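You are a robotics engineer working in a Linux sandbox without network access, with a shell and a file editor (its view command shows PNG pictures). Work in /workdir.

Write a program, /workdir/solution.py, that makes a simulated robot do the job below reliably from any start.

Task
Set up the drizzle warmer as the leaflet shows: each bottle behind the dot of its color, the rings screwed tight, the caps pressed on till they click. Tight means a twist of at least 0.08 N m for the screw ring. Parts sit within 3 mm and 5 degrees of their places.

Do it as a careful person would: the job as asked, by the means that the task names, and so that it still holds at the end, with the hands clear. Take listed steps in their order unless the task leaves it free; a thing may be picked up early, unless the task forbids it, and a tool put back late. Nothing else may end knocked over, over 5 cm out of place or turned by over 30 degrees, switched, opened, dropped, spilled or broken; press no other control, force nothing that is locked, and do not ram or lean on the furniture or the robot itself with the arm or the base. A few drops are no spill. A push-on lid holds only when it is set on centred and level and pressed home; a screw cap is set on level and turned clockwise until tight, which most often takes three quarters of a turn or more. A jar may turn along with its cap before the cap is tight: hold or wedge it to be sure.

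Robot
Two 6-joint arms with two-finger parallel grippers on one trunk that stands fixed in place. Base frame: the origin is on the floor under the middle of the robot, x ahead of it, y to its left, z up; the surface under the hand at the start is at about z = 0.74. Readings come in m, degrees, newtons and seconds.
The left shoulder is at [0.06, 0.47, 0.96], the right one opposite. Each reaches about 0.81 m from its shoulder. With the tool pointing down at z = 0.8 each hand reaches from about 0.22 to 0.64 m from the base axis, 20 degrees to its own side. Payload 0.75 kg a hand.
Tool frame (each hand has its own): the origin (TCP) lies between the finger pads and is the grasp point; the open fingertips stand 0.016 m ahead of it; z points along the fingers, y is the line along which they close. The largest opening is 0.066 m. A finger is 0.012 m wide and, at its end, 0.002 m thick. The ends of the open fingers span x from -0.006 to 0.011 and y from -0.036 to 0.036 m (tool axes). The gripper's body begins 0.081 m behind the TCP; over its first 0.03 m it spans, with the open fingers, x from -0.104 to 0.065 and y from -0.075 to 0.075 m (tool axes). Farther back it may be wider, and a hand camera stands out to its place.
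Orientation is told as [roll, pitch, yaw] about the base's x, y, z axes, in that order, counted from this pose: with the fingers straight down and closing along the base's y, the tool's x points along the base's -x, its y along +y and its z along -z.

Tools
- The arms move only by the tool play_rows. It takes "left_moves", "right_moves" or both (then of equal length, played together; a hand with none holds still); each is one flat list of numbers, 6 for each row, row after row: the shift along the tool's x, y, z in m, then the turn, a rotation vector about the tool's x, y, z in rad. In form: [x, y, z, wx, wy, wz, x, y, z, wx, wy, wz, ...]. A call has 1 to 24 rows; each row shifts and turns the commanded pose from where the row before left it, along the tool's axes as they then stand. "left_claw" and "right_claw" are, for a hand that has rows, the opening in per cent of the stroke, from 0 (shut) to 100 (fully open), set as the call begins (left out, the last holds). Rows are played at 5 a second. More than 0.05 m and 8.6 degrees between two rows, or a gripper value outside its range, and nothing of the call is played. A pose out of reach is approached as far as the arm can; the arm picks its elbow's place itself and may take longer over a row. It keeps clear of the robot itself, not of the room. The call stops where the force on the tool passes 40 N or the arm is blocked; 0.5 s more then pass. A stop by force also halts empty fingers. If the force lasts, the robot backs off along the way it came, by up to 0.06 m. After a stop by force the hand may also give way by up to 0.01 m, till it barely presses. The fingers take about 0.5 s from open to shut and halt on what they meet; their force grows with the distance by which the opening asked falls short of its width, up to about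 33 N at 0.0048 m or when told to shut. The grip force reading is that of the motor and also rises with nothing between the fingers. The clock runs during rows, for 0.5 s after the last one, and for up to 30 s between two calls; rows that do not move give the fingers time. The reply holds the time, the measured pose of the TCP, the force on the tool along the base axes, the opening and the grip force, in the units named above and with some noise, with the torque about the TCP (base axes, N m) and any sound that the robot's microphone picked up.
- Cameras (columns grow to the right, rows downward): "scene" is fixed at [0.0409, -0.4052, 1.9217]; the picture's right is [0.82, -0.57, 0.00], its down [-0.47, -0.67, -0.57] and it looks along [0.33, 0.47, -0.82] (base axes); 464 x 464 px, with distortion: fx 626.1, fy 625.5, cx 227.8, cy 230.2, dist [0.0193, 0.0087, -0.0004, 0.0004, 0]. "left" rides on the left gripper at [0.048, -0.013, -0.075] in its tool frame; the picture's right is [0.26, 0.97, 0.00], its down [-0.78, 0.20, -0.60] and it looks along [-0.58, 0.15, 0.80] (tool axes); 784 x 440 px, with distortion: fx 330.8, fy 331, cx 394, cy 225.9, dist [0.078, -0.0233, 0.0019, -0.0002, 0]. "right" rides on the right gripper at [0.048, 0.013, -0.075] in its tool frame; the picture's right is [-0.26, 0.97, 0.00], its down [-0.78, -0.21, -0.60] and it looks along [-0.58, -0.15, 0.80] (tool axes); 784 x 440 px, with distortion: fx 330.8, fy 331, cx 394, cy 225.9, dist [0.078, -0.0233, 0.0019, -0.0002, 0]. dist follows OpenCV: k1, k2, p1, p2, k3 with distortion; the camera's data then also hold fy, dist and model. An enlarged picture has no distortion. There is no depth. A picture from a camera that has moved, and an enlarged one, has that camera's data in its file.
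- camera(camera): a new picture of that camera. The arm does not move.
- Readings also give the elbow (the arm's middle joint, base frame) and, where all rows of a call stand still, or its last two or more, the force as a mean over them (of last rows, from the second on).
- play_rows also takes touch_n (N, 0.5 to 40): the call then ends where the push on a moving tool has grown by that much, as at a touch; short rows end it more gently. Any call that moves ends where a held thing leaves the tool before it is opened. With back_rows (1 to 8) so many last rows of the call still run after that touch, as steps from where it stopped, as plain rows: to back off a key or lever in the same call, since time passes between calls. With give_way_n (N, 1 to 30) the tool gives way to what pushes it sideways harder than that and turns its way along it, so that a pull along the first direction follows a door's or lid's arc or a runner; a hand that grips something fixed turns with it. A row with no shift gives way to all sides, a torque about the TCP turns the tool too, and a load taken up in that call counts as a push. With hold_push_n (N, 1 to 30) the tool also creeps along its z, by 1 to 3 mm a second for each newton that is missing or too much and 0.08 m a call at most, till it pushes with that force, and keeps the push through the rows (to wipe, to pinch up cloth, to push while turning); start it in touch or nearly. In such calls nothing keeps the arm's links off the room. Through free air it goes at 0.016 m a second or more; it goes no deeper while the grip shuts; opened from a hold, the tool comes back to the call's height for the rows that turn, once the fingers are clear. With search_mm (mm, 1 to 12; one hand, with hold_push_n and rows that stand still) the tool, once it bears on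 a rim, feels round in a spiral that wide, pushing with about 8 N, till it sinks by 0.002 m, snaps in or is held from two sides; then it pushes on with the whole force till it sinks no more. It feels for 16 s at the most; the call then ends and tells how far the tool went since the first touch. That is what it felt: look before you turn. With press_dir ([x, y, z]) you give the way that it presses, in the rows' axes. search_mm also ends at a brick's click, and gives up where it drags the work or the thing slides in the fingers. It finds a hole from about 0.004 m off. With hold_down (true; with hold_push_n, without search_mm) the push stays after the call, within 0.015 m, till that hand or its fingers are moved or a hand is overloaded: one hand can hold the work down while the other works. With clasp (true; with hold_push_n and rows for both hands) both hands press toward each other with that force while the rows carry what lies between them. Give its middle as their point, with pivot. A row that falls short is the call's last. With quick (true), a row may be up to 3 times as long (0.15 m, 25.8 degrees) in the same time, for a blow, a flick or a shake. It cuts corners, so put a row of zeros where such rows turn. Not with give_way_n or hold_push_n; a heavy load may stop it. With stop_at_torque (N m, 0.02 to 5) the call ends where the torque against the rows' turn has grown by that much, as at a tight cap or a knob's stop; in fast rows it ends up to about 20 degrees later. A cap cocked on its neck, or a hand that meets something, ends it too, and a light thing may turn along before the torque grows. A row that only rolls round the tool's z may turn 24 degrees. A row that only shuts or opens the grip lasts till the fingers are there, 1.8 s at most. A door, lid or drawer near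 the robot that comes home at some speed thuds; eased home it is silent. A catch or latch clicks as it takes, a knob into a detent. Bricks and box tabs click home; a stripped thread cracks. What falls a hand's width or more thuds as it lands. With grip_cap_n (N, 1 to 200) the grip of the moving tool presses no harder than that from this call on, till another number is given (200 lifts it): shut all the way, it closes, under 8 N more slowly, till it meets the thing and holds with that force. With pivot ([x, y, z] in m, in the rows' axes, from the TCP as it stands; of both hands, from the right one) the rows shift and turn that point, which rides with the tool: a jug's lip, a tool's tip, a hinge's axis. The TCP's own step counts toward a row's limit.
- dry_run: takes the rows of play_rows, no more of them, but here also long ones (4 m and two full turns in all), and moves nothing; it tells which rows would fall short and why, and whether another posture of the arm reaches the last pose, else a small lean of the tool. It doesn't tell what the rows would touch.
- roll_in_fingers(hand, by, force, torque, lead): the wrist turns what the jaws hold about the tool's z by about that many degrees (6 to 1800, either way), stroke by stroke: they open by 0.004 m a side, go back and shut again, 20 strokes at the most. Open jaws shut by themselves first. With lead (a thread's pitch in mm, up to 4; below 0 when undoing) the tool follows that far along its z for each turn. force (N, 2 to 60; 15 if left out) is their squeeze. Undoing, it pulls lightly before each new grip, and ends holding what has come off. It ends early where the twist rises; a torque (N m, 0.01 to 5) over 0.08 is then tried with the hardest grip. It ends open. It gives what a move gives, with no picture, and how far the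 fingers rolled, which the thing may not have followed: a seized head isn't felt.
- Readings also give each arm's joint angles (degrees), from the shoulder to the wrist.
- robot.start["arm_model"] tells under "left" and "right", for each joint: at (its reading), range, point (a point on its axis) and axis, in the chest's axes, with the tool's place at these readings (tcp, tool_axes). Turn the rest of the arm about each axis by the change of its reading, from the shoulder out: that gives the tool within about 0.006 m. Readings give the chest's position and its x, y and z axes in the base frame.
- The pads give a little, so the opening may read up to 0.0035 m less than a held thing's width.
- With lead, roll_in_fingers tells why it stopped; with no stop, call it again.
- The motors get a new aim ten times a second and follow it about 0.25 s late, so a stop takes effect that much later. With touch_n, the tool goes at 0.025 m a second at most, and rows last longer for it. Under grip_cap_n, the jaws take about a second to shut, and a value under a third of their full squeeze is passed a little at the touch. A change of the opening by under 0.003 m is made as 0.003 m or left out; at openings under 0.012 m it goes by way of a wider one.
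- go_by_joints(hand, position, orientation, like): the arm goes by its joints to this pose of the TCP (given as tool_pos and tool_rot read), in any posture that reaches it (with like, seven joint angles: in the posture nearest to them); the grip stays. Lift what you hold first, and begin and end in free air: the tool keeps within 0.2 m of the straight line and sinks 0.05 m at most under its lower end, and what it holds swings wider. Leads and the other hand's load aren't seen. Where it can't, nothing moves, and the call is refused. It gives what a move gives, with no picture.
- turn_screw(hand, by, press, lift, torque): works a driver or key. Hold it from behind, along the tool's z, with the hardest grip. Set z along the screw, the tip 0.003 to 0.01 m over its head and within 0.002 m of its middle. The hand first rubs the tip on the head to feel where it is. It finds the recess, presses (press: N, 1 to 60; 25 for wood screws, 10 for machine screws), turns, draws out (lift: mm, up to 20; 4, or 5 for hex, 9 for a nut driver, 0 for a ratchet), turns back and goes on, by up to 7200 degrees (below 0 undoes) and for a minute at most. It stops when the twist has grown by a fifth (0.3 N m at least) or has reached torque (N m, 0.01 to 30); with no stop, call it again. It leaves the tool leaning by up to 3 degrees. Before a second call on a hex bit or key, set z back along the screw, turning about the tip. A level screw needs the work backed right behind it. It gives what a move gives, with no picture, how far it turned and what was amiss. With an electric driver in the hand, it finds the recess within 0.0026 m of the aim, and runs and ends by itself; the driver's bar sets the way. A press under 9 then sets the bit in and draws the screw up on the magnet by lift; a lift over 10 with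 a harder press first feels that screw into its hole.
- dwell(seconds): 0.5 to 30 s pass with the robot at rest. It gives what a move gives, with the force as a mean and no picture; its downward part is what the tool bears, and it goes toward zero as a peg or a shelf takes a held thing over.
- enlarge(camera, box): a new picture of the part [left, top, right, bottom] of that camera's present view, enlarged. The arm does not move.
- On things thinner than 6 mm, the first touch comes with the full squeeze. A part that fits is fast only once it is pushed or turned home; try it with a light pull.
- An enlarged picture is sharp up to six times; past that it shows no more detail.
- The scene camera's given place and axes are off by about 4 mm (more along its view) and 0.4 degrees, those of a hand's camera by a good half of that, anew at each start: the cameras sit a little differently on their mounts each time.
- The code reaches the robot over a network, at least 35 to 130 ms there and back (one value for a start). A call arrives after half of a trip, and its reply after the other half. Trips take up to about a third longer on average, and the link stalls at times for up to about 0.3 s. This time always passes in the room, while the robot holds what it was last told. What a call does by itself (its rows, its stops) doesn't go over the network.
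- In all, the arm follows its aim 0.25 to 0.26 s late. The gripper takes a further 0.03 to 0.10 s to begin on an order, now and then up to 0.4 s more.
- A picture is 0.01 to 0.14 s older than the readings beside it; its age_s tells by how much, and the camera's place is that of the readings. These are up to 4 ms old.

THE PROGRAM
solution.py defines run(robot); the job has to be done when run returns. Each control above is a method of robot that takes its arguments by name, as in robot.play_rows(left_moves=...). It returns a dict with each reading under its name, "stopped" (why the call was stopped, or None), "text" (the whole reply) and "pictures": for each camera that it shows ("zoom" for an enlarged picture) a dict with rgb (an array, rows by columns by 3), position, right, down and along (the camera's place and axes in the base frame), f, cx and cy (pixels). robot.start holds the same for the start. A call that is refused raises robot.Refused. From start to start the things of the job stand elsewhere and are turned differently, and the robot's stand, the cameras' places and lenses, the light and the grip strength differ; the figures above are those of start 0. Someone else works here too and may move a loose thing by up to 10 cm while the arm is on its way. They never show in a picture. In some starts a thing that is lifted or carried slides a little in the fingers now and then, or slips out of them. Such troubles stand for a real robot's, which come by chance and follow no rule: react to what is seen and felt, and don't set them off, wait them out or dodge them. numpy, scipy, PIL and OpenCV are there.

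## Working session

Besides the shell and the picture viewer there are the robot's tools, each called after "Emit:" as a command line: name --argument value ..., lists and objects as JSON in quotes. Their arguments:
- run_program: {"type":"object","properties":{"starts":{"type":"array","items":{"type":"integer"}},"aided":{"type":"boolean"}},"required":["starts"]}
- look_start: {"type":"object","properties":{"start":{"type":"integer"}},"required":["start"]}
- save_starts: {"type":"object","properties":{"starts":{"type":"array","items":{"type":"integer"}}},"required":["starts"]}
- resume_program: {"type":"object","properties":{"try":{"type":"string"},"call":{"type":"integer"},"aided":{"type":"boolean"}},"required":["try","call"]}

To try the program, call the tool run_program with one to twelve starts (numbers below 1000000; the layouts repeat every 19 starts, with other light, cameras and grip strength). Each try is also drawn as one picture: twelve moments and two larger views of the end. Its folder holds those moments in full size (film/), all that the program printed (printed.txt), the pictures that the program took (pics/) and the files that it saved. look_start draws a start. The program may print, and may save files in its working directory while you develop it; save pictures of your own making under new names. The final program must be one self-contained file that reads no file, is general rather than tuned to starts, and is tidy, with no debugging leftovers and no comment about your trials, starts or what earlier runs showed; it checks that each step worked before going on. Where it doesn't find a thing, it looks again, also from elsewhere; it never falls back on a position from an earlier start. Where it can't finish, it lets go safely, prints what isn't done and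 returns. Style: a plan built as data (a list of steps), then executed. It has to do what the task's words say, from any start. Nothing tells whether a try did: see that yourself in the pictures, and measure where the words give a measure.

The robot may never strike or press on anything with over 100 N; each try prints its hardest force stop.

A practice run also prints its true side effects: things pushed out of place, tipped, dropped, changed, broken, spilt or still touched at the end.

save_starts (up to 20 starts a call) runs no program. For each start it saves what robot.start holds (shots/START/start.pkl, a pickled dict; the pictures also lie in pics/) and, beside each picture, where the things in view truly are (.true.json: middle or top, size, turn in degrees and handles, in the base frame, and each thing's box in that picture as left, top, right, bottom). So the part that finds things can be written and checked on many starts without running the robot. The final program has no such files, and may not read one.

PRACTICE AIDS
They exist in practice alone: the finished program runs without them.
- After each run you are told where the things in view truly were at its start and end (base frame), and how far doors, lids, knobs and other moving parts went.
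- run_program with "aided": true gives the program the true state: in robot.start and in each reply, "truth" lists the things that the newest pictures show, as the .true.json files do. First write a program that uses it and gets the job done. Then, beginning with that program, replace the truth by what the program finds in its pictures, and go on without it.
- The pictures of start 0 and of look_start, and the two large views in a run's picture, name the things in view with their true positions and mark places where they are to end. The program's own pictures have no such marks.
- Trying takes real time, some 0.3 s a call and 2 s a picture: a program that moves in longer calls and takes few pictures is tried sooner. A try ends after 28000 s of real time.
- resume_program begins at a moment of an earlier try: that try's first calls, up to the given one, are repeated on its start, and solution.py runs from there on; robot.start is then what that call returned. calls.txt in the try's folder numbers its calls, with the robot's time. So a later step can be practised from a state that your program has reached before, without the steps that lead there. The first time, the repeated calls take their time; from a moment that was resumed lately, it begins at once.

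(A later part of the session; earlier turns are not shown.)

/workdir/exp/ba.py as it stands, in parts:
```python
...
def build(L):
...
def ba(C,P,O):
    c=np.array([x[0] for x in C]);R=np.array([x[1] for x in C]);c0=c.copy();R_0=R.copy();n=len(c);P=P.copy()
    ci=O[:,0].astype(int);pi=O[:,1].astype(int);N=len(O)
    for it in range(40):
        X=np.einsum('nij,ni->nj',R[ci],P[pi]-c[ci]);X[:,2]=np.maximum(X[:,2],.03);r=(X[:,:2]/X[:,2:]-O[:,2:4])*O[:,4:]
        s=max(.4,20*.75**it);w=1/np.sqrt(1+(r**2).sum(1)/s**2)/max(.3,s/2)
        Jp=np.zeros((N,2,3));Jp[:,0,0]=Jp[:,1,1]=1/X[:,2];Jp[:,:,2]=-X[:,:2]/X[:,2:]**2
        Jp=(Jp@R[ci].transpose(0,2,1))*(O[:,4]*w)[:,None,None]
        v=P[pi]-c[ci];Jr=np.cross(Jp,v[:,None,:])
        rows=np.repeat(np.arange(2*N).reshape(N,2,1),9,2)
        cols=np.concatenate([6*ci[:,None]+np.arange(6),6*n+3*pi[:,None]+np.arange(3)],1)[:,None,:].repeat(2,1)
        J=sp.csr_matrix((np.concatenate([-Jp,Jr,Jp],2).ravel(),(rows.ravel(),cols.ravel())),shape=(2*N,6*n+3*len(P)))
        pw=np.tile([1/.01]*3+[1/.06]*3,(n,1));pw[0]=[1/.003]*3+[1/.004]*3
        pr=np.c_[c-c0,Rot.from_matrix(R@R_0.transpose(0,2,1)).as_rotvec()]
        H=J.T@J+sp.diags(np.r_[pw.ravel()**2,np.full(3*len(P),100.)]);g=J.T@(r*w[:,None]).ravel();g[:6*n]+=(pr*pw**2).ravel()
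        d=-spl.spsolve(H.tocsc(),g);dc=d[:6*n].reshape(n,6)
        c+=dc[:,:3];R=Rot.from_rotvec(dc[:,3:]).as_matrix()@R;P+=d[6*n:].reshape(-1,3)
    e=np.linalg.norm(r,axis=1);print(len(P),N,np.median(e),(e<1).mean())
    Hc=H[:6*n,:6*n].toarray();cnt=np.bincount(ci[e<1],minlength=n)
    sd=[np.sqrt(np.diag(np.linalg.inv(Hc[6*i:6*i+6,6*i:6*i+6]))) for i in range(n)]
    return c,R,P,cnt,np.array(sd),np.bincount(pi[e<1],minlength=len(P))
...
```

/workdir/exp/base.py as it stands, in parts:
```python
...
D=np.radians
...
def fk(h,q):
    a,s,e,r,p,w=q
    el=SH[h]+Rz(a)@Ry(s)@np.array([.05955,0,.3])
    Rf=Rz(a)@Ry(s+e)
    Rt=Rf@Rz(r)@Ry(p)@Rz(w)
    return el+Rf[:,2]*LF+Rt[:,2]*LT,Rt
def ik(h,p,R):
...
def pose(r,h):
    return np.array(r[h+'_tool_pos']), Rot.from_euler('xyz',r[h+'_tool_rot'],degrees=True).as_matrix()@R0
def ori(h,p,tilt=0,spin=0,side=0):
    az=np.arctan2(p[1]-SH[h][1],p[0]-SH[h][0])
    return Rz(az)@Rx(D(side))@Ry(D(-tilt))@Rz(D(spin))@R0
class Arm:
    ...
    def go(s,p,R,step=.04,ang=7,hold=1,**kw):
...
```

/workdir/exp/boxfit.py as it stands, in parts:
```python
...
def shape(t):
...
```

View /workdir/tmp/m1.png

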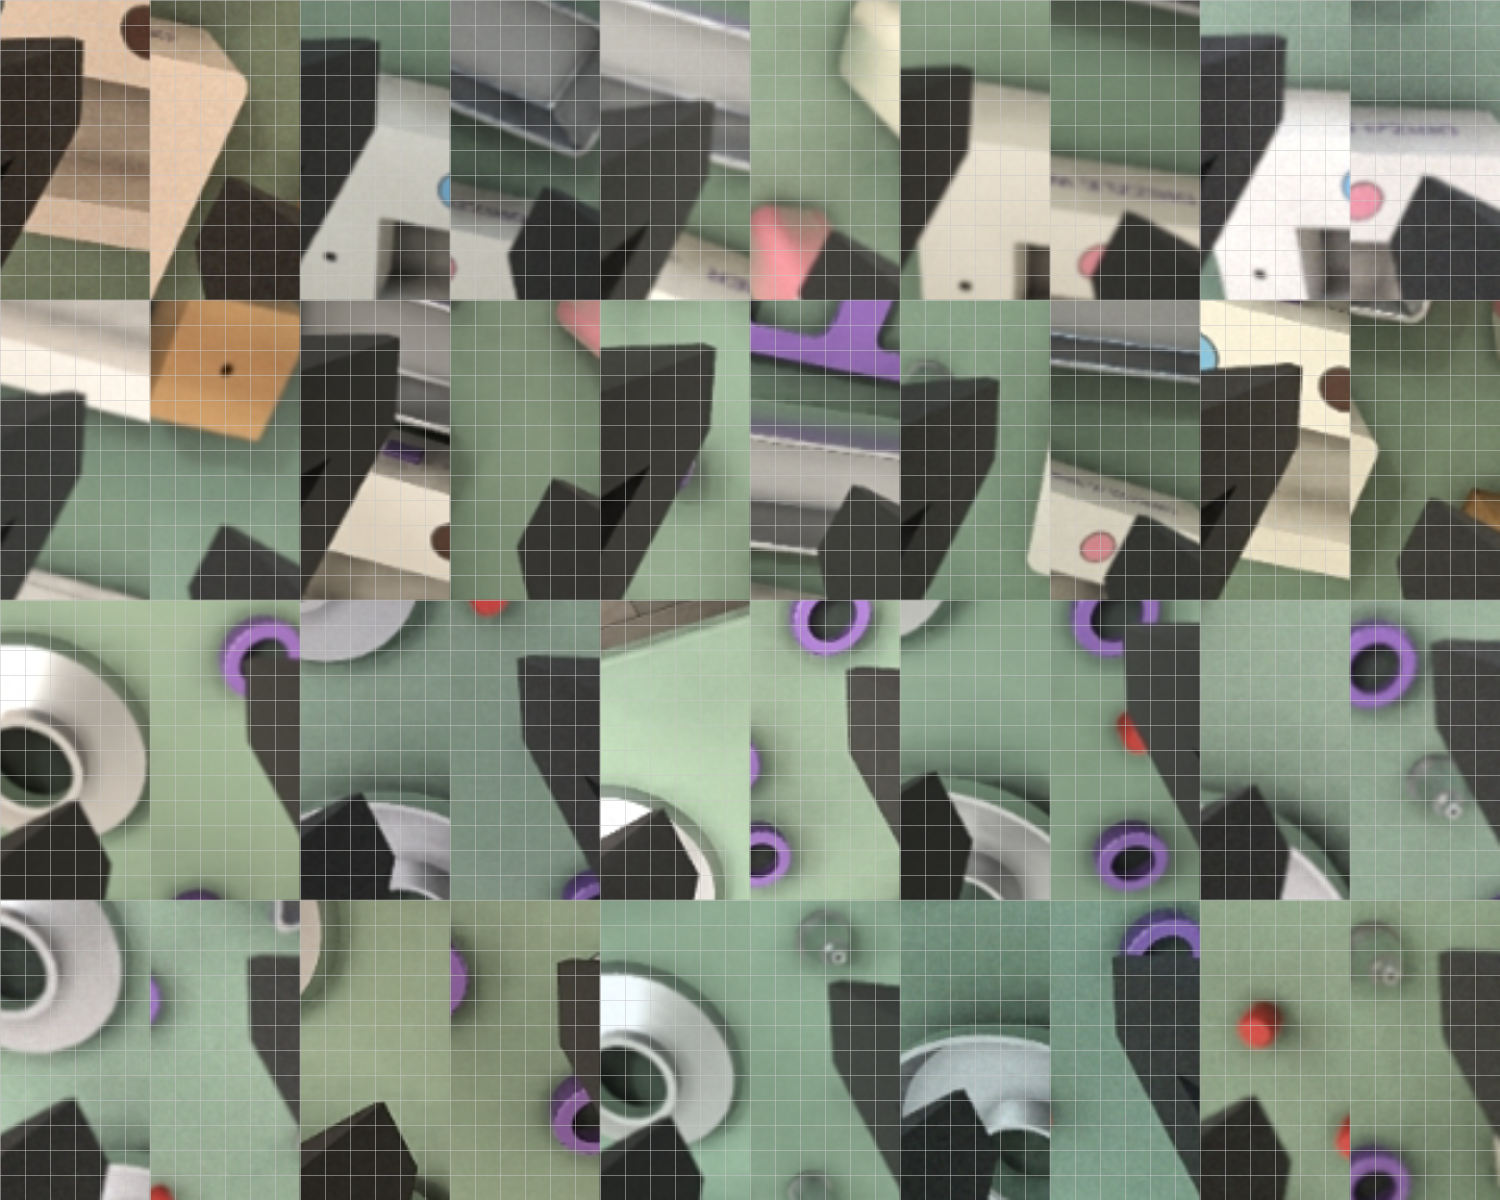

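```bash
cd /workdir
cat exp/base.py > solution.py; cat >> solution.py <<'E'
def run(robot):
    h='left';A=Arm(robot,h)
    np.set_printoptions(precision=2,suppress=True,linewidth=200,floatmode='fixed',sign=' ')
    def jgo(qs,**kw):
        rows=[]
        for q in qs:
            p,R=fk(h,q);rows+=list(A.R.T@(p-A.p))+list(Rot.from_matrix(A.R.T@R).as_rotvec());A.p,A.R=p,R
        r=robot.play_rows(left_moves=[float(x) for x in rows],**kw)
        return r
    rng=np.random.default_rng(0)
    for p,tilt in (([.5,.25,.95],25),):
        A.go(p,ori(h,p,tilt));q0=ik(h,A.p,A.R)
        d=D(np.array([1,1.8,1.3,1,1,1]))
        pats={'step':[-1,-1,0],'step2':[-2,-2,0],'ramp2':[-2,-2,-1,0],'ease':[-2,-2,-1,-.4,-.1,0],'slow':[-1.5,-1.5,-1.2,-.9,-.6,-.3,0],
              'dither':[-1,.8,-.65,.5,-.4,.3,-.2,.12,-.06,0],'dither2':[-.8,.7,-.6,.52,-.45,.39,-.34,.29,-.25,.21,-.17,.13,-.1,.07,-.04,0]}
        for name,pat in pats.items():
            E=[];X=[]
            for k in range(9):
                q=q0+D(rng.normal(size=6)*.1)
                r=jgo([q+d*x for x in pat]);pp,RR=pose(r,h);E.append(np.degrees(q-ik(h,pp,RR)));X.append((pp-A.p)*1e3)
            r=robot.dwell(seconds=1)
            print(name,np.mean(E[1:],0),np.std(E[1:],0),np.std(X[1:],0),(pose(r,h)[0]-pp)*1e3)
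E
```

```text
(no output)
```

Emit:
run_program --starts '[0]' --aided true

```text
start 0: the program crashed; ended at 14 s after 12 calls; force stops 0; side effects: none; picture: runs/006_start0/film.png
truly, at the start (base frame, m): drizzle warmer middle [0.533, 0.28, 0.765], turned -90.0 degrees; warmer liner middle [0.406, 0.298, 0.763], turned 91.0 degrees; warmer cover middle [0.308, 0.291, 0.746], turned -91.0 degrees; pink candy bottle middle [0.397, 0.503, 0.795], turned -53.0 degrees; piping nozzle middle [0.581, -0.103, 0.756], turned -163.0 degrees; white candy bottle middle [0.336, 0.449, 0.795], turned 175.0 degrees; piping nozzle middle [0.366, -0.089, 0.756], turned -1.0 degrees; chocolate bottle middle [0.438, 0.562, 0.795], turned -93.0 degrees; piping nozzle middle [0.634, 0.34, 0.756], turned 118.0 degrees; blue candy bottle middle [0.306, 0.578, 0.795], turned -100.0 degrees; piping nozzle middle [0.311, 0.139, 0.756], turned 145.0 degrees; candy thermometer middle [0.43, 0.65, 0.749], turned 52.0 degrees; screw ring middle [0.393, 0.077, 0.747], turned -114.0 degrees; tip cap middle [0.414, -0.004, 0.749], turned -55.0 degrees; screw ring middle [0.389, 0.142, 0.747], turned -68.0 degrees; tip cap middle [0.295, -0.022, 0.749], turned -92.0 degrees
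truly, at the end (base frame, m): drizzle warmer middle [0.533, 0.28, 0.765], turned -90.0 degrees; warmer liner middle [0.406, 0.298, 0.763], turned 91.0 degrees; warmer cover middle [0.308, 0.291, 0.746], turned -91.0 degrees; pink candy bottle middle [0.397, 0.503, 0.795], turned -53.0 degrees; piping nozzle middle [0.581, -0.103, 0.756], turned -163.0 degrees; white candy bottle middle [0.336, 0.449, 0.795], turned 175.0 degrees; piping nozzle middle [0.366, -0.089, 0.756], turned -1.0 degrees; chocolate bottle middle [0.438, 0.562, 0.795], turned -93.0 degrees; piping nozzle middle [0.634, 0.34, 0.756], turned 118.0 degrees; blue candy bottle middle [0.306, 0.578, 0.795], turned -100.0 degrees; piping nozzle middle [0.311, 0.139, 0.756], turned 145.0 degrees; candy thermometer middle [0.43, 0.65, 0.749], turned 52.0 degrees; screw ring middle [0.393, 0.077, 0.747], turned -114.0 degrees; tip cap middle [0.414, -0.004, 0.749], turned -55.0 degrees; screw ring middle [0.389, 0.142, 0.747], turned -68.0 degrees; tip cap middle [0.295, -0.022, 0.749], turned -92.0 degrees
step [ 0.06  0.44  0.50  0.12  0.05  0.04] [ 0.15  0.12  0.16  0.30  0.30  0.31] [ 0.42  0.69  1.29] [-0.10  0.60 -0.50]
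Traceback (most recent call last):
  File "solution.py", line 67, in run
    r=jgo([q+d*x for x in pat]);pp,RR=pose(r,h);E.append(np.degrees(q-ik(h,pp,RR)));X.append((pp-A.p)*1e3)
  File "solution.py", line 55, in jgo
    r=robot.play_rows(left_moves=[float(x) for x in rows],**kw)
Refused: row 1 steps farther than a row can; nothing moved
```

```bash
cd /workdir; sed -i 's/\[1,1.8,1.3,1,1,1\]/[1,1.8,-1.3,1,1,1]/; s/np.std(X\[1:\],0),(pose/np.std(X[1:],0),np.mean(X[1:],0),(pose/' solution.py
```

```text
(no output)
```

Emit:
run_program --starts '[0]' --aided true

```text
start 0: the program ran to its end; ended at 137 s after 71 calls; force stops 0; side effects: none; picture: runs/007_start0/film.png
truly, at the start (base frame, m): drizzle warmer middle [0.533, 0.28, 0.765], turned -90.0 degrees; warmer liner middle [0.406, 0.298, 0.763], turned 91.0 degrees; warmer cover middle [0.308, 0.291, 0.746], turned -91.0 degrees; pink candy bottle middle [0.397, 0.503, 0.795], turned -53.0 degrees; piping nozzle middle [0.581, -0.103, 0.756], turned -163.0 degrees; white candy bottle middle [0.336, 0.449, 0.795], turned 175.0 degrees; piping nozzle middle [0.366, -0.089, 0.756], turned -1.0 degrees; chocolate bottle middle [0.438, 0.562, 0.795], turned -93.0 degrees; piping nozzle middle [0.634, 0.34, 0.756], turned 118.0 degrees; blue candy bottle middle [0.306, 0.578, 0.795], turned -100.0 degrees; piping nozzle middle [0.311, 0.139, 0.756], turned 145.0 degrees; candy thermometer middle [0.43, 0.65, 0.749], turned 52.0 degrees; screw ring middle [0.393, 0.077, 0.747], turned -114.0 degrees; tip cap middle [0.414, -0.004, 0.749], turned -55.0 degrees; screw ring middle [0.389, 0.142, 0.747], turned -68.0 degrees; tip cap middle [0.295, -0.022, 0.749], turned -92.0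 degrees
truly, at the end (base frame, m): drizzle warmer middle [0.533, 0.28, 0.765], turned -90.0 degrees; warmer liner middle [0.406, 0.298, 0.763], turned 91.0 degrees; warmer cover middle [0.308, 0.291, 0.746], turned -91.0 degrees; pink candy bottle middle [0.397, 0.503, 0.795], turned -53.0 degrees; piping nozzle middle [0.581, -0.103, 0.756], turned -163.0 degrees; white candy bottle middle [0.336, 0.449, 0.795], turned 175.0 degrees; piping nozzle middle [0.366, -0.089, 0.756], turned -1.0 degrees; chocolate bottle middle [0.438, 0.562, 0.795], turned -93.0 degrees; piping nozzle middle [0.634, 0.34, 0.756], turned 118.0 degrees; blue candy bottle middle [0.306, 0.578, 0.795], turned -100.0 degrees; piping nozzle middle [0.311, 0.139, 0.756], turned 145.0 degrees; candy thermometer middle [0.43, 0.65, 0.749], turned 52.0 degrees; screw ring middle [0.393, 0.077, 0.747], turned -114.0 degrees; tip cap middle [0.414, -0.004, 0.749], turned -55.0 degrees; screw ring middle [0.389, 0.142, 0.747], turned -68.0 degrees; tip cap middle [0.295, -0.022, 0.749], turned -92.0 degrees
step [ 0.04  0.40 -0.52  0.21  0.13  0.02] [ 0.09  0.08  0.14  0.12  0.20  0.22] [ 0.42  0.42  1.00] [-2.29  0.19  0.33] [ 0.30  0.00  0.20]
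step2 [-0.02  0.55 -0.60  0.20  0.07  0.13] [ 0.14  0.15  0.21  0.23  0.24  0.27] [ 0.48  1.01  1.07] [-2.58  0.92  1.01] [ 1.00  0.00 -0.10]
ramp2 [ 0.09  0.46 -0.61  0.16  0.15  0.07] [ 0.05  0.15  0.21  0.22  0.21  0.28] [ 0.61  0.32  0.31] [-2.73  0.13  0.25] [ 0.50 -0.20  0.30]
ease [ 0.11  0.52 -0.66  0.12  0.12  0.04] [ 0.09  0.06  0.12  0.20  0.11  0.23] [ 0.32  0.43  0.30] [-3.10  0.18  0.46] [ 0.40 -0.10  0.20]
slow [ 0.21  0.55 -0.66  0.01  0.01  0.30] [ 0.10  0.10  0.13  0.14  0.16  0.20] [ 0.44  0.48  0.30] [-3.67 -0.16  0.54] [ 0.20 -0.10  0.20]
dither [ 0.03  0.06 -0.15 -0.06 -0.39  0.01] [ 0.04  0.09  0.12  0.11  0.14  0.15] [ 0.56  0.65  1.04] [-1.82  0.75 -1.02] [ 0.00  0.00  0.00]
dither2 [ 0.11 -0.04 -0.05 -0.26 -0.39  0.32] [ 0.08  0.07  0.10  0.24  0.11  0.30] [ 0.47  0.65  0.50] [-1.48  0.35 -1.20] [ 0.00  0.00  0.00]
```

```bash
cd /workdir
mkdir -p src; cat > src/00_head.py <<'E'
"""Sets up the drizzle warmer as its leaflet shows.

The arms first calibrate themselves from their own pictures. The plan (see PLAN) is then
worked off step by step; every step looks, acts and checks its result.
Lengths are in metres and angles in radians unless a name or a docstring says otherwise.
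"""
import itertools

import cv2
import numpy as np
from scipy import ndimage, sparse
from scipy.spatial.transform import Rotation

MM = 0.001
DEG = np.pi / 180
X, Y, Z = np.eye(3)
TABLE = 0.74


class Setback(Exception):
    """An attempt did not work out; the step may be tried again."""


E
cat > src/10_geom.py <<'E'
# ---------------------------------------------------------------------------------------------
# Frames
# ---------------------------------------------------------------------------------------------

def turn(vector):
    """Rotation matrix of a rotation vector."""
    return cv2.Rodrigues(np.asarray(vector, float))[0]


def rotvec(matrix):
    return Rotation.from_matrix(matrix).as_rotvec()


def frame(position=(0, 0, 0), axes=np.eye(3)):
    out = np.eye(4)
    out[:3, :3], out[:3, 3] = axes, position
    return out


def flat(x, y, z, yaw=0.0):
    return frame((x, y, z), turn(Z * yaw))


def inverse(pose):
    return frame(-pose[:3, 3] @ pose[:3, :3], pose[:3, :3].T)


def apply(pose, points):
    return np.asarray(points, float) @ pose[:3, :3].T + pose[:3, 3]


def shifted(pose, step):
    return frame(pose[:3, 3] + step, pose[:3, :3])


def nudged(pose, twist):
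    """The pose shifted by twist[:3] and turned about its own origin by twist[3:]."""
    return frame(pose[:3, 3] + twist[:3], turn(twist[3:]) @ pose[:3, :3])


def difference(pose, other):
    """The twist that nudges `other` onto `pose`."""
    return np.r_[pose[:3, 3] - other[:3, 3], rotvec(pose[:3, :3] @ other[:3, :3].T)]


def swung(pose, point, vector):
    """The pose turned by a rotation vector about a point."""
    spin = turn(vector)
    return frame(point + spin @ (pose[:3, 3] - point), spin @ pose[:3, :3])


def norm(vector):
    return float(np.linalg.norm(vector))


def unit(vectors):
    return vectors / np.maximum(np.linalg.norm(vectors, axis=-1, keepdims=True), 1e-12)


def wrap(angle, period=2 * np.pi):
    return (angle + period / 2) % period - period / 2


def heading(vector):
    return np.arctan2(vector[1], vector[0])


def yaw_of(pose):
    return heading(pose[:3, 0])


def lean_of(pose):
    """Angle between the pose's z axis and the vertical."""
    return np.arccos(np.clip(pose[2, 2], -1, 1))


DOWN = np.diag([-1.0, 1.0, -1.0])


def hand_pose(position, yaw, tilt=0.0):
    """Tool pose that faces `yaw` and points `tilt` forward of straight down."""
    return frame(position, turn(Z * yaw) @ turn(-Y * tilt) @ DOWN)


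E
cat > src/20_kin.py <<'E'
# ---------------------------------------------------------------------------------------------
# Arm kinematics
# ---------------------------------------------------------------------------------------------

UPPER_ARM = np.array([0.05955, 0.0, 0.3])
FOREARM = 0.3
HAND = 0.1997
JOINT_LOW = np.array([-170, -95, 28, -165, 8, -170]) * DEG
JOINT_HIGH = np.array([170, 66, 170, 165, 122, 170]) * DEG
LUMPED_MASSES = (1.0, 0.8, 0.9)


class Linkage:
    """Joints: azimuth, shoulder, elbow, forearm roll, wrist pitch, tool spin."""

    def __init__(self, shoulder):
        self.shoulder = np.asarray(shoulder, float)

    def chain(self, q):
        """Tool pose, and the axis and a point of every joint."""
        base = turn(Z * q[0])
        elbow = self.shoulder + base @ turn(Y * q[1]) @ UPPER_ARM
        forearm = base @ turn(Y * (q[1] + q[2]))
        wrist = elbow + forearm[:, 2] * FOREARM
        rolled = forearm @ turn(Z * q[3])
        tool = rolled @ turn(Y * q[4]) @ turn(Z * q[5])
        axes = np.array([Z, base[:, 1], base[:, 1], forearm[:, 2], rolled[:, 1], tool[:, 2]])
        points = np.array([self.shoulder, self.shoulder, elbow, wrist, wrist, wrist])
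        return frame(wrist + tool[:, 2] * HAND, tool), axes, points

    def pose(self, q):
        return self.chain(q)[0]

    def jacobian(self, q):
        tool, axes, points = self.chain(q)
        return np.vstack([np.cross(axes, tool[:3, 3] - points).T, axes.T])

    def gravity(self, q):
        """Rough torque of the arm's own weight on every joint."""
        tool, axes, points = self.chain(q)
        places = (points[2], points[3], points[3] + tool[:3, 2] * HAND / 2)
        torque = np.zeros(6)
        for mass, place, joints in zip(LUMPED_MASSES, places, (2, 3, 6)):
            torque[:joints] -= 9.8 * mass * np.cross(axes, place - points)[:joints, 2]
        return torque

    def joints(self, pose):
        """Elbow-up posture for a tool pose; the arm is stretched toward one out of reach."""
        reach = pose[:3, 3] - HAND * pose[:3, 2] - self.shoulder
        upper, bend = norm(UPPER_ARM), np.arctan2(UPPER_ARM[0], UPPER_ARM[2])
        span = np.clip(norm(reach), 0.02, upper + FOREARM - 1e-6)
        azimuth = heading(reach)
        shoulder = (np.arctan2(norm(reach[:2]), reach[2]) - bend
                    - np.arccos((upper ** 2 + span ** 2 - FOREARM ** 2) / (2 * upper * span)))
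        elbow = np.arccos((span ** 2 - upper ** 2 - FOREARM ** 2) / (2 * upper * FOREARM)) + bend
        wrist = (turn(Z * azimuth) @ turn(Y * (shoulder + elbow))).T @ pose[:3, :3]
        return np.array([azimuth, shoulder, elbow, heading(wrist[:, 2]),
                         np.arccos(np.clip(wrist[2, 2], -1, 1)),
                         np.arctan2(wrist[2, 1], -wrist[2, 0])])

    def margin(self, pose):
        """How far the nearest joint is from its working limit; negative if out of reach."""
        q = self.joints(pose)
        return min((q - JOINT_LOW).min(), (JOINT_HIGH - q).min())


E
cat > src/40_calib.py <<'E'
# ---------------------------------------------------------------------------------------------
# Self-calibration: joint offsets, sag and camera mounts from features seen in many views
# ---------------------------------------------------------------------------------------------

VIEW_SCATTER = np.array([0.25 * MM] * 3 + [0.07 * DEG] * 3)


def features(view):
    grey = cv2.cvtColor(view.rgb, cv2.COLOR_RGB2GRAY)
    mask = (~view.fingers(margin=8)).astype(np.uint8)
    finder = cv2.SIFT_create(nfeatures=900, contrastThreshold=0.015, enable_precise_upscale=True)
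    points, looks = finder.detectAndCompute(grey, mask)
    if len(points) < 12:
        return np.zeros((0, 2)), np.zeros((0, 128)), np.zeros(0)
    weights = view.focal[0] / np.maximum(1, np.array([p.size for p in points]) / 4)
    return (view.normalised([p.pt for p in points]),
            np.sqrt(looks / looks.sum(1, keepdims=True)), weights)


def matches(first, second):
    """Index pairs of features that look alike and fit one relative camera pose."""
    if not len(first[0]) or not len(second[0]):
        return []
    gaps = np.sqrt(np.maximum(2 - 2 * first[1] @ second[1].T, 0))
    best, two = gaps.argmin(1), np.partition(gaps, 1, axis=1)
    a = np.nonzero((two[:, 0] < 0.8 * two[:, 1]) & (gaps.argmin(0)[best] == np.arange(len(best))))[0]
    if len(a) < 12:
        return []
    _, kept = cv2.findEssentialMat(first[0][a], second[0][best[a]], np.eye(3), cv2.RANSAC, 0.99, 0.003)
    if kept is None or kept.sum() < 12:
        return []
    return [(i, best[i]) for i in a[kept[:, 0] > 0]]


def triangulate(origins, directions):
    """The point nearest to several rays, and how firmly they fix it."""
    across = np.eye(3) - directions[:, :, None] * directions[:, None, :]
    total = across.sum(0)
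    point = np.linalg.solve(total + 1e-9 * np.eye(3), np.einsum("nij,nj->i", across, origins))
    return point, np.linalg.eigvalsh(total)[0]


def feature_tracks(views):
    """Scene points, and their sightings as rows (view, point, x, y, weight)."""
    found = [features(view) for view in views]
    starts = np.cumsum([0] + [len(f[0]) for f in found])
    links = np.array([(starts[i] + a, starts[j] + b)
                      for i, j in itertools.combinations(range(len(views)), 2)
                      for a, b in matches(found[i], found[j])]).reshape(-1, 2)
    graph = sparse.coo_matrix((np.ones(len(links)), links.T), shape=(starts[-1],) * 2)
    labels = sparse.csgraph.connected_components(graph, directed=False)[1]
    owner = np.repeat(np.arange(len(views)), np.diff(starts))
    spots, weights = np.vstack([f[0] for f in found]), np.concatenate([f[2] for f in found])
    poses = np.array([view.pose for view in views])
    points, sightings = [], []
    for label in np.nonzero(np.bincount(labels) >= 3)[0]:
        members = np.nonzero(labels == label)[0]
        seen = poses[owner[members]]
        rays = unit(np.einsum("nij,nj->ni", seen[:, :3, :3], np.c_[spots[members], np.ones(len(members))]))
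        point, firmness = triangulate(seen[:, :3, 3], rays)
        ahead = ((point - seen[:, :3, 3]) * rays).sum(1).min()
        if len(set(owner[members])) == len(members) and firmness > 0.02 and ahead > 0.08:
            sightings += [(owner[m], len(points), *spots[m], weights[m]) for m in members]
            points.append(point)
    return np.array(points).reshape(-1, 3), np.array(sightings).reshape(-1, 5)


def numeric_jacobian(function, values, step=1e-6):
    here = function(values)
    return np.array([(function(values + step * e) - here) / step for e in np.eye(len(values))]).T


def adjust_bundle(arms, views, points, sightings):
    """Fits the arms' errors and the scene points together; returns each sighting's miss in pixels."""
    size, count = len(ERROR_SPREAD), len(views)
    first_view = size * len(arms)
    which, point = sightings[:, 0].astype(int), sightings[:, 1].astype(int)
    rows = np.arange(2 * len(which)).reshape(-1, 2, 1)
    scatter = np.zeros((count, 6))
    stiffness = np.r_[np.tile(ERROR_SPREAD, len(arms)), np.tile(VIEW_SCATTER, count)] ** -2.0

    def block(values, index, width):
        columns = index[:, None, None] * values.shape[2] + np.arange(values.shape[2])
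        r, c = np.broadcast_arrays(rows, columns)
        return sparse.csr_matrix((values.ravel(), (r.ravel(), c.ravel())), shape=(rows.size, width))

    for step in range(25):
        spread = np.zeros((6 * count, first_view + 6 * count))
        spread[:, first_view:] = np.eye(6 * count)
        for i, view in enumerate(views):
            arm, at = view.arm, size * arms.index(view.arm)
            model = arm.camera_pose(view.joints, arm.errors)
            view.pose = nudged(model, scatter[i])
            spread[6 * i:6 * i + 6, at:at + size] = numeric_jacobian(
                lambda errors: difference(arm.camera_pose(view.joints, errors), model), arm.errors)
        poses = np.array([view.pose for view in views])[which]
        offset = points[point] - poses[:, :3, 3]
        local = np.einsum("nij,ni->nj", poses[:, :3, :3], offset)
        depth = np.maximum(local[:, 2:], 0.03)
        miss = (local[:, :2] / depth - sightings[:, 2:4]) * sightings[:, 4:]
        scale = max(0.4, 20 * 0.75 ** step)
        weight = 1 / np.sqrt(1 + (miss ** 2).sum(1) / scale ** 2) / scale
        slope = np.concatenate([np.eye(2) / depth[:, None], (-local[:, :2] / depth ** 2)[..., None]], 2)
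        slope = slope @ poses[:, :3, :3].transpose(0, 2, 1) * (sightings[:, 4] * weight)[:, None, None]
        by_view = block(np.concatenate([-slope, np.cross(slope, offset[:, None])], 2), which, 6 * count)
        by_point = block(slope, point, 3 * len(points))
        residual = (miss * weight[:, None]).ravel()
        normal = np.tile(100 * np.eye(3), (len(points), 1, 1))
        np.add.at(normal, point, slope.transpose(0, 2, 1) @ slope)
        solve_points = sparse.block_diag(list(np.linalg.inv(normal)), format="csr")
        coupling = by_view.T @ by_point
        reduced = (by_view.T @ by_view - coupling @ solve_points @ coupling.T).toarray()
        gradient = by_view.T @ residual - coupling @ (solve_points @ (by_point.T @ residual))
        state = np.r_[np.concatenate([arm.errors for arm in arms]), scatter.ravel()]
        matrix = spread.T @ reduced @ spread + np.diag(stiffness)
        vector = spread.T @ gradient + stiffness * state
        for i, arm in enumerate(arms):
            own = slice(size * i, size * (i + 1))
            tip_slope = numeric_jacobian(arm.fingertip_misses, arm.errors)
            matrix[own, own] += tip_slope.T @ tip_slope
            vector[own] += tip_slope.T @ arm.fingertip_misses(arm.errors)
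        change = -np.linalg.solve(matrix, vector)
        points -= (solve_points @ (by_point.T @ residual + coupling.T @ (spread @ change))).reshape(-1, 3)
        scatter += change[first_view:].reshape(-1, 6)
        for i, arm in enumerate(arms):
            arm.errors = arm.errors + change[size * i:size * (i + 1)]
    return np.linalg.norm(miss, axis=1)


E
cat > exp/t_cal.py <<'E'
import sys,pickle,time
src=''.join(open('/workdir/src/'+f).read() for f in ['00_head.py','10_geom.py','20_kin.py','40_calib.py'])
exec(src)
np.set_printoptions(precision=2,suppress=True,linewidth=200,floatmode='fixed',sign=' ')
ERROR_SPREAD=np.r_[[3*DEG]*6,[.1*DEG,.2*DEG,.4*DEG,.4*DEG],[3*MM]*3,[.25*DEG]*3]
class Arm(Linkage):
    def __init__(s,h):
        sg=1 if h=='left' else -1
        super().__init__([.06,.47*sg,.96]);s.errors=np.zeros(16)
        A=np.array([[.2549,.967,0],[-.775,.2043,-.598],[-.5783,.1524,.8014]]);A[0,0]*=sg;A[1,1]*=sg;A[2,1]*=sg
        s.mount=frame([.048,-.013*sg,-.075],Rotation.from_matrix(A.T).as_matrix())
    def camera_pose(s,q,e):
        return s.pose(q+e[:6]+np.r_[0,e[6:10],0]*s.gravity(q))@nudged(s.mount,e[10:])
    def fingertip_misses(s,e): return np.zeros(1)
class View:
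    def __init__(s,arm,l,mask):
        s.arm=arm;p=l['pic'];s.rgb=p['rgb'];s.p=p;s.focal=(p['f'],p['fy']);s.mask=mask;h=l['h']
        s.joints=arm.joints(frame(l['r'][h+'_tool_pos'],Rotation.from_euler('xyz',l['r'][h+'_tool_rot'],degrees=True).as_matrix()@DOWN))
        s.pose=arm.camera_pose(s.joints,arm.errors)
    def fingers(s,margin): return s.mask
    def normalised(s,u):
        p=s.p;K=np.array([[p['f'],0,p['cx']],[0,p['fy'],p['cy']],[0,0,1]])
        return cv2.undistortPointsIter(np.array(u,float)[:,None],K,p['dist'],None,None,(3,30,1e-9))[:,0]
L=pickle.load(open('runs/004_start0/log.pkl','rb'))[1:]
masks={h:cv2.erode((np.percentile([l['pic']['rgb'].max(2) for l in L if l['h']==h],80,axis=0)>95).astype(np.uint8),np.ones((11,11)))==0 for h in('left','right')}
def cal(idx):
    A={h:Arm(h) for h in('left','right')};V=[View(A[L[i]['h']],L[i],masks[L[i]['h']]) for i in idx]
    t=time.time();P,S=feature_tracks(V);t1=time.time();m=adjust_bundle(list(A.values()),V,P,S)
    print(len(P),len(S),np.median(m),(m<1).mean(),t1-t,time.time()-t1)
    for h,a in A.items():
        print(h,a.errors[:10]/DEG,a.errors[10:13]/MM,a.errors[13:]/DEG)
        d=np.array([difference(v.pose,a.camera_pose(v.joints,a.errors)) for v in V if v.arm is a]);print('   scatter',d[:,:3].std(0)/MM,d[:,3:].std(0)/DEG)
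    return A,V,P,np.bincount(S[m<1,1].astype(int),minlength=len(P))
A,V,P,c=cal(range(len(L)))
pickle.dump(({h:a.errors for h,a in A.items()},[v.pose for v in V],P,c),open('tmp/cal0.pkl','wb'))
rng=np.random.default_rng(0)
for k in range(4):
    B,_,_,_=cal(list(rng.choice(44,10,replace=False))+list(44+rng.choice(24,8,replace=False)))
    for h in A:
        d=np.array([difference(A[h].camera_pose(v.joints,B[h].errors),A[h].camera_pose(v.joints,A[h].errors)) for v in V if v.arm is A[h]]);print('  vs full',d[:,:3].mean(0)/MM,d[:,:3].std(0)/MM,np.sqrt((d[:,3:]**2).mean(0))/DEG)
E
python exp/t_cal.py
```

```text
1163 7559 0.192411878992903 0.8413811350707766 63.22884941101074 8.693218469619751
left [-0.97  0.10  0.37  2.70 -0.66  0.50  0.00 -0.03 -0.04 -0.02] [-1.74  1.88 -2.09] [-0.09  0.22 -0.00]
   scatter [ 0.09  0.04  0.06] [ 0.02  0.02  0.03]
right [-0.46  0.18 -0.18  1.26 -0.02  1.69  0.00  0.04  0.11 -0.05] [-0.23 -1.02 -1.72] [ 0.05  0.26  0.02]
   scatter [ 0.07  0.06  0.06] [ 0.02  0.02  0.02]
531 2503 0.1571826335323939 0.8965241709948062 5.829314708709717 2.1542434692382812
left [-1.06  0.10  0.45  2.71 -0.50  0.42  0.00 -0.07 -0.10  0.09] [-1.76  1.11 -2.43] [-0.09  0.19 -0.00]
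   scatter [ 0.06  0.04  0.04] [ 0.02  0.02  0.01]
right [-0.51 -0.18  0.17  1.23 -0.05  1.70  0.02  0.00 -0.02 -0.04] [-0.04 -0.83 -3.08] [ 0.04  0.30  0.02]
   scatter [ 0.04  0.03  0.05] [ 0.02  0.02  0.03]
  vs full [-0.21 -1.22  1.18] [ 0.24  0.13  0.15] [ 0.01  0.05  0.02]
  vs full [-0.29 -0.84  1.61] [ 0.27  0.31  0.11] [ 0.04  0.03  0.05]
565 2679 0.15199180073123575 0.8883911907428145 4.121415615081787 2.3663899898529053
left [-0.94  0.29  0.49  2.70 -0.82  0.51 -0.00 -0.04  0.11  0.08] [-1.90  1.90 -2.52] [-0.05  0.27 -0.00]
   scatter [ 0.07  0.05  0.07] [ 0.02  0.02  0.02]
right [-0.47  0.32  0.02  1.22 -0.11  1.67 -0.00  0.01  0.11  0.00] [-0.08 -1.56 -0.91] [ 0.04  0.22  0.02]
   scatter [ 0.08  0.06  0.04] [ 0.02  0.02  0.02]
  vs full [ 0.53  0.01 -0.83] [ 0.18  0.18  0.19] [ 0.02  0.09  0.02]
  vs full [ 0.52 -0.32 -1.76] [ 0.16  0.14  0.09] [ 0.04  0.04  0.02]
618 3027 0.148404741977403 0.9002312520647506 5.060708284378052 2.30546236038208
left [-0.91  0.22  0.61  2.67 -0.91  0.52 -0.00 -0.03 -0.01 -0.03] [-1.46  2.46 -1.41] [-0.03  0.23 -0.01]
   scatter [ 0.08  0.04  0.06] [ 0.02  0.02  0.02]
right [-0.42  0.41 -0.10  1.24 -0.20  1.72 -0.01  0.04  0.06  0.01] [ 0.12 -1.20 -0.60] [ 0.04  0.27  0.02]
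   scatter [ 0.04  0.04  0.05] [ 0.01  0.02  0.02]
  vs full [-0.04  0.85 -2.39] [ 0.29  0.18  0.15] [ 0.04  0.09  0.04]
  vs full [-0.12  0.23 -2.61] [ 0.19  0.21  0.07] [ 0.05  0.03  0.02]
607 2927 0.13812587457141953 0.9306457123334472 6.051766395568848 2.3048627376556396
left [-1.04  0.25  0.39  2.62 -0.69  0.60 -0.01 -0.06 -0.04  0.05] [-1.82  2.13 -0.78] [-0.18  0.15 -0.01]
   scatter [ 0.07  0.05  0.04] [ 0.02  0.02  0.02]
right [-0.55  0.28 -0.20  1.23 -0.10  1.73 -0.00  0.05  0.01 -0.13] [ 0.32 -0.46 -2.10] [ 0.10  0.22  0.02]
   scatter [ 0.04  0.03  0.04] [ 0.01  0.01  0.01]
  vs full [ 0.63 -0.50 -0.89] [ 0.42  0.21  0.18] [ 0.05  0.17  0.15]
  vs full [-0.02 -0.20 -0.43] [ 0.13  0.29  0.09] [ 0.05  0.08  0.14]
```

```bash
cd /workdir
cat > exp/noise.py <<'E'
import sys,pickle
exec(''.join(open('/workdir/src/'+f).read() for f in ['00_head.py','10_geom.py','20_kin.py']))
np.set_printoptions(precision=3,suppress=True,linewidth=200,floatmode='fixed',sign=' ')
L=pickle.load(open('runs/005_start0/log.pkl','rb'))[50:]
for k in ('right_tool_pos','right_tool_rot','right_joint angles','right_wrist_force','right_mean force','right_wrist_torque'):
    if k in L[0][3]: print(k,np.std([l[3][k] for l in L],0)*(1e3 if 'pos' in k else 1))
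K=Linkage([.06,.47,.96]);sg=np.array([-1,1,1,-1,1,-1]);lag=[];tau=[];dp=[]
for p,st,q,r in L:
    j=np.array(r['left_joint angles'])[[0,1,3,4,5,6]]*sg*DEG
    T=frame(r['left_tool_pos'],Rotation.from_euler('xyz',r['left_tool_rot'],degrees=True).as_matrix()@DOWN)
    dp.append(difference(T,K.pose(j)));lag.append((q-j)/DEG);tau.append(K.jacobian(j).T@np.r_[r['left_wrist_force'],r['left_wrist_torque']])
dp=np.array(dp);print(dp.mean(0)*([1e3]*3+[57.3]*3),dp.std(0)*([1e3]*3+[57.3]*3))
lag=np.array(lag);tau=np.array(tau)
for j in range(6):
    c=np.polyfit(lag[:,j],tau[:,j],1);print(j,c,np.std(tau[:,j]-np.polyval(c,lag[:,j])),np.corrcoef(lag[:,j],tau[:,j])[0,1])
P,c=pickle.load(open('tmp/cal0.pkl','rb'))[2:]
Q=P[(c>=4)&(P[:,0]>.64)&(P[:,1]>0)&(P[:,1]<.6)&(P[:,2]>.75)]
for it in range(5):
    m=Q.mean(0);n=np.linalg.svd(Q-m)[2][2];d=abs((Q-m)@n);Q=Q[d<max(.002,np.percentile(d,90))]
print(len(Q),m,n,Q.min(0),Q.max(0))
E
python exp/noise.py
```

```text
right_tool_pos [ 0.036  0.000  0.141]
right_tool_rot [ 0.000  0.000  0.000]
right_joint angles [ 0.000  0.000  0.000  0.000  0.000  0.000  0.000]
right_wrist_force [ 0.526  0.566  0.529]
right_wrist_torque [ 0.020  0.020  0.021]
[ 0.060 -0.052 -0.031 -0.033 -0.038  0.043] [ 0.237  0.259  0.348  0.048  0.058  0.052]
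0 [-0.672 -0.007] 0.30354701703047177 -0.3051127260307236
1 [ 0.204  0.571] 1.0034465683809572 0.1359899063216653
2 [-6.385  1.819] 2.0278878838666836 -0.7967672242372538
3 [-0.197 -0.034] 0.1372454654338942 -0.3698583447149935
4 [ 3.458  0.810] 2.0207960693703293 0.405654758416467
5 [-0.066 -0.004] 0.04815308751020754 -0.30852015440693165
432 [ 0.790  0.326  0.919] [-0.862  0.056  0.505] [ 0.682  0.149  0.752] [ 0.846  0.561  0.999]
```

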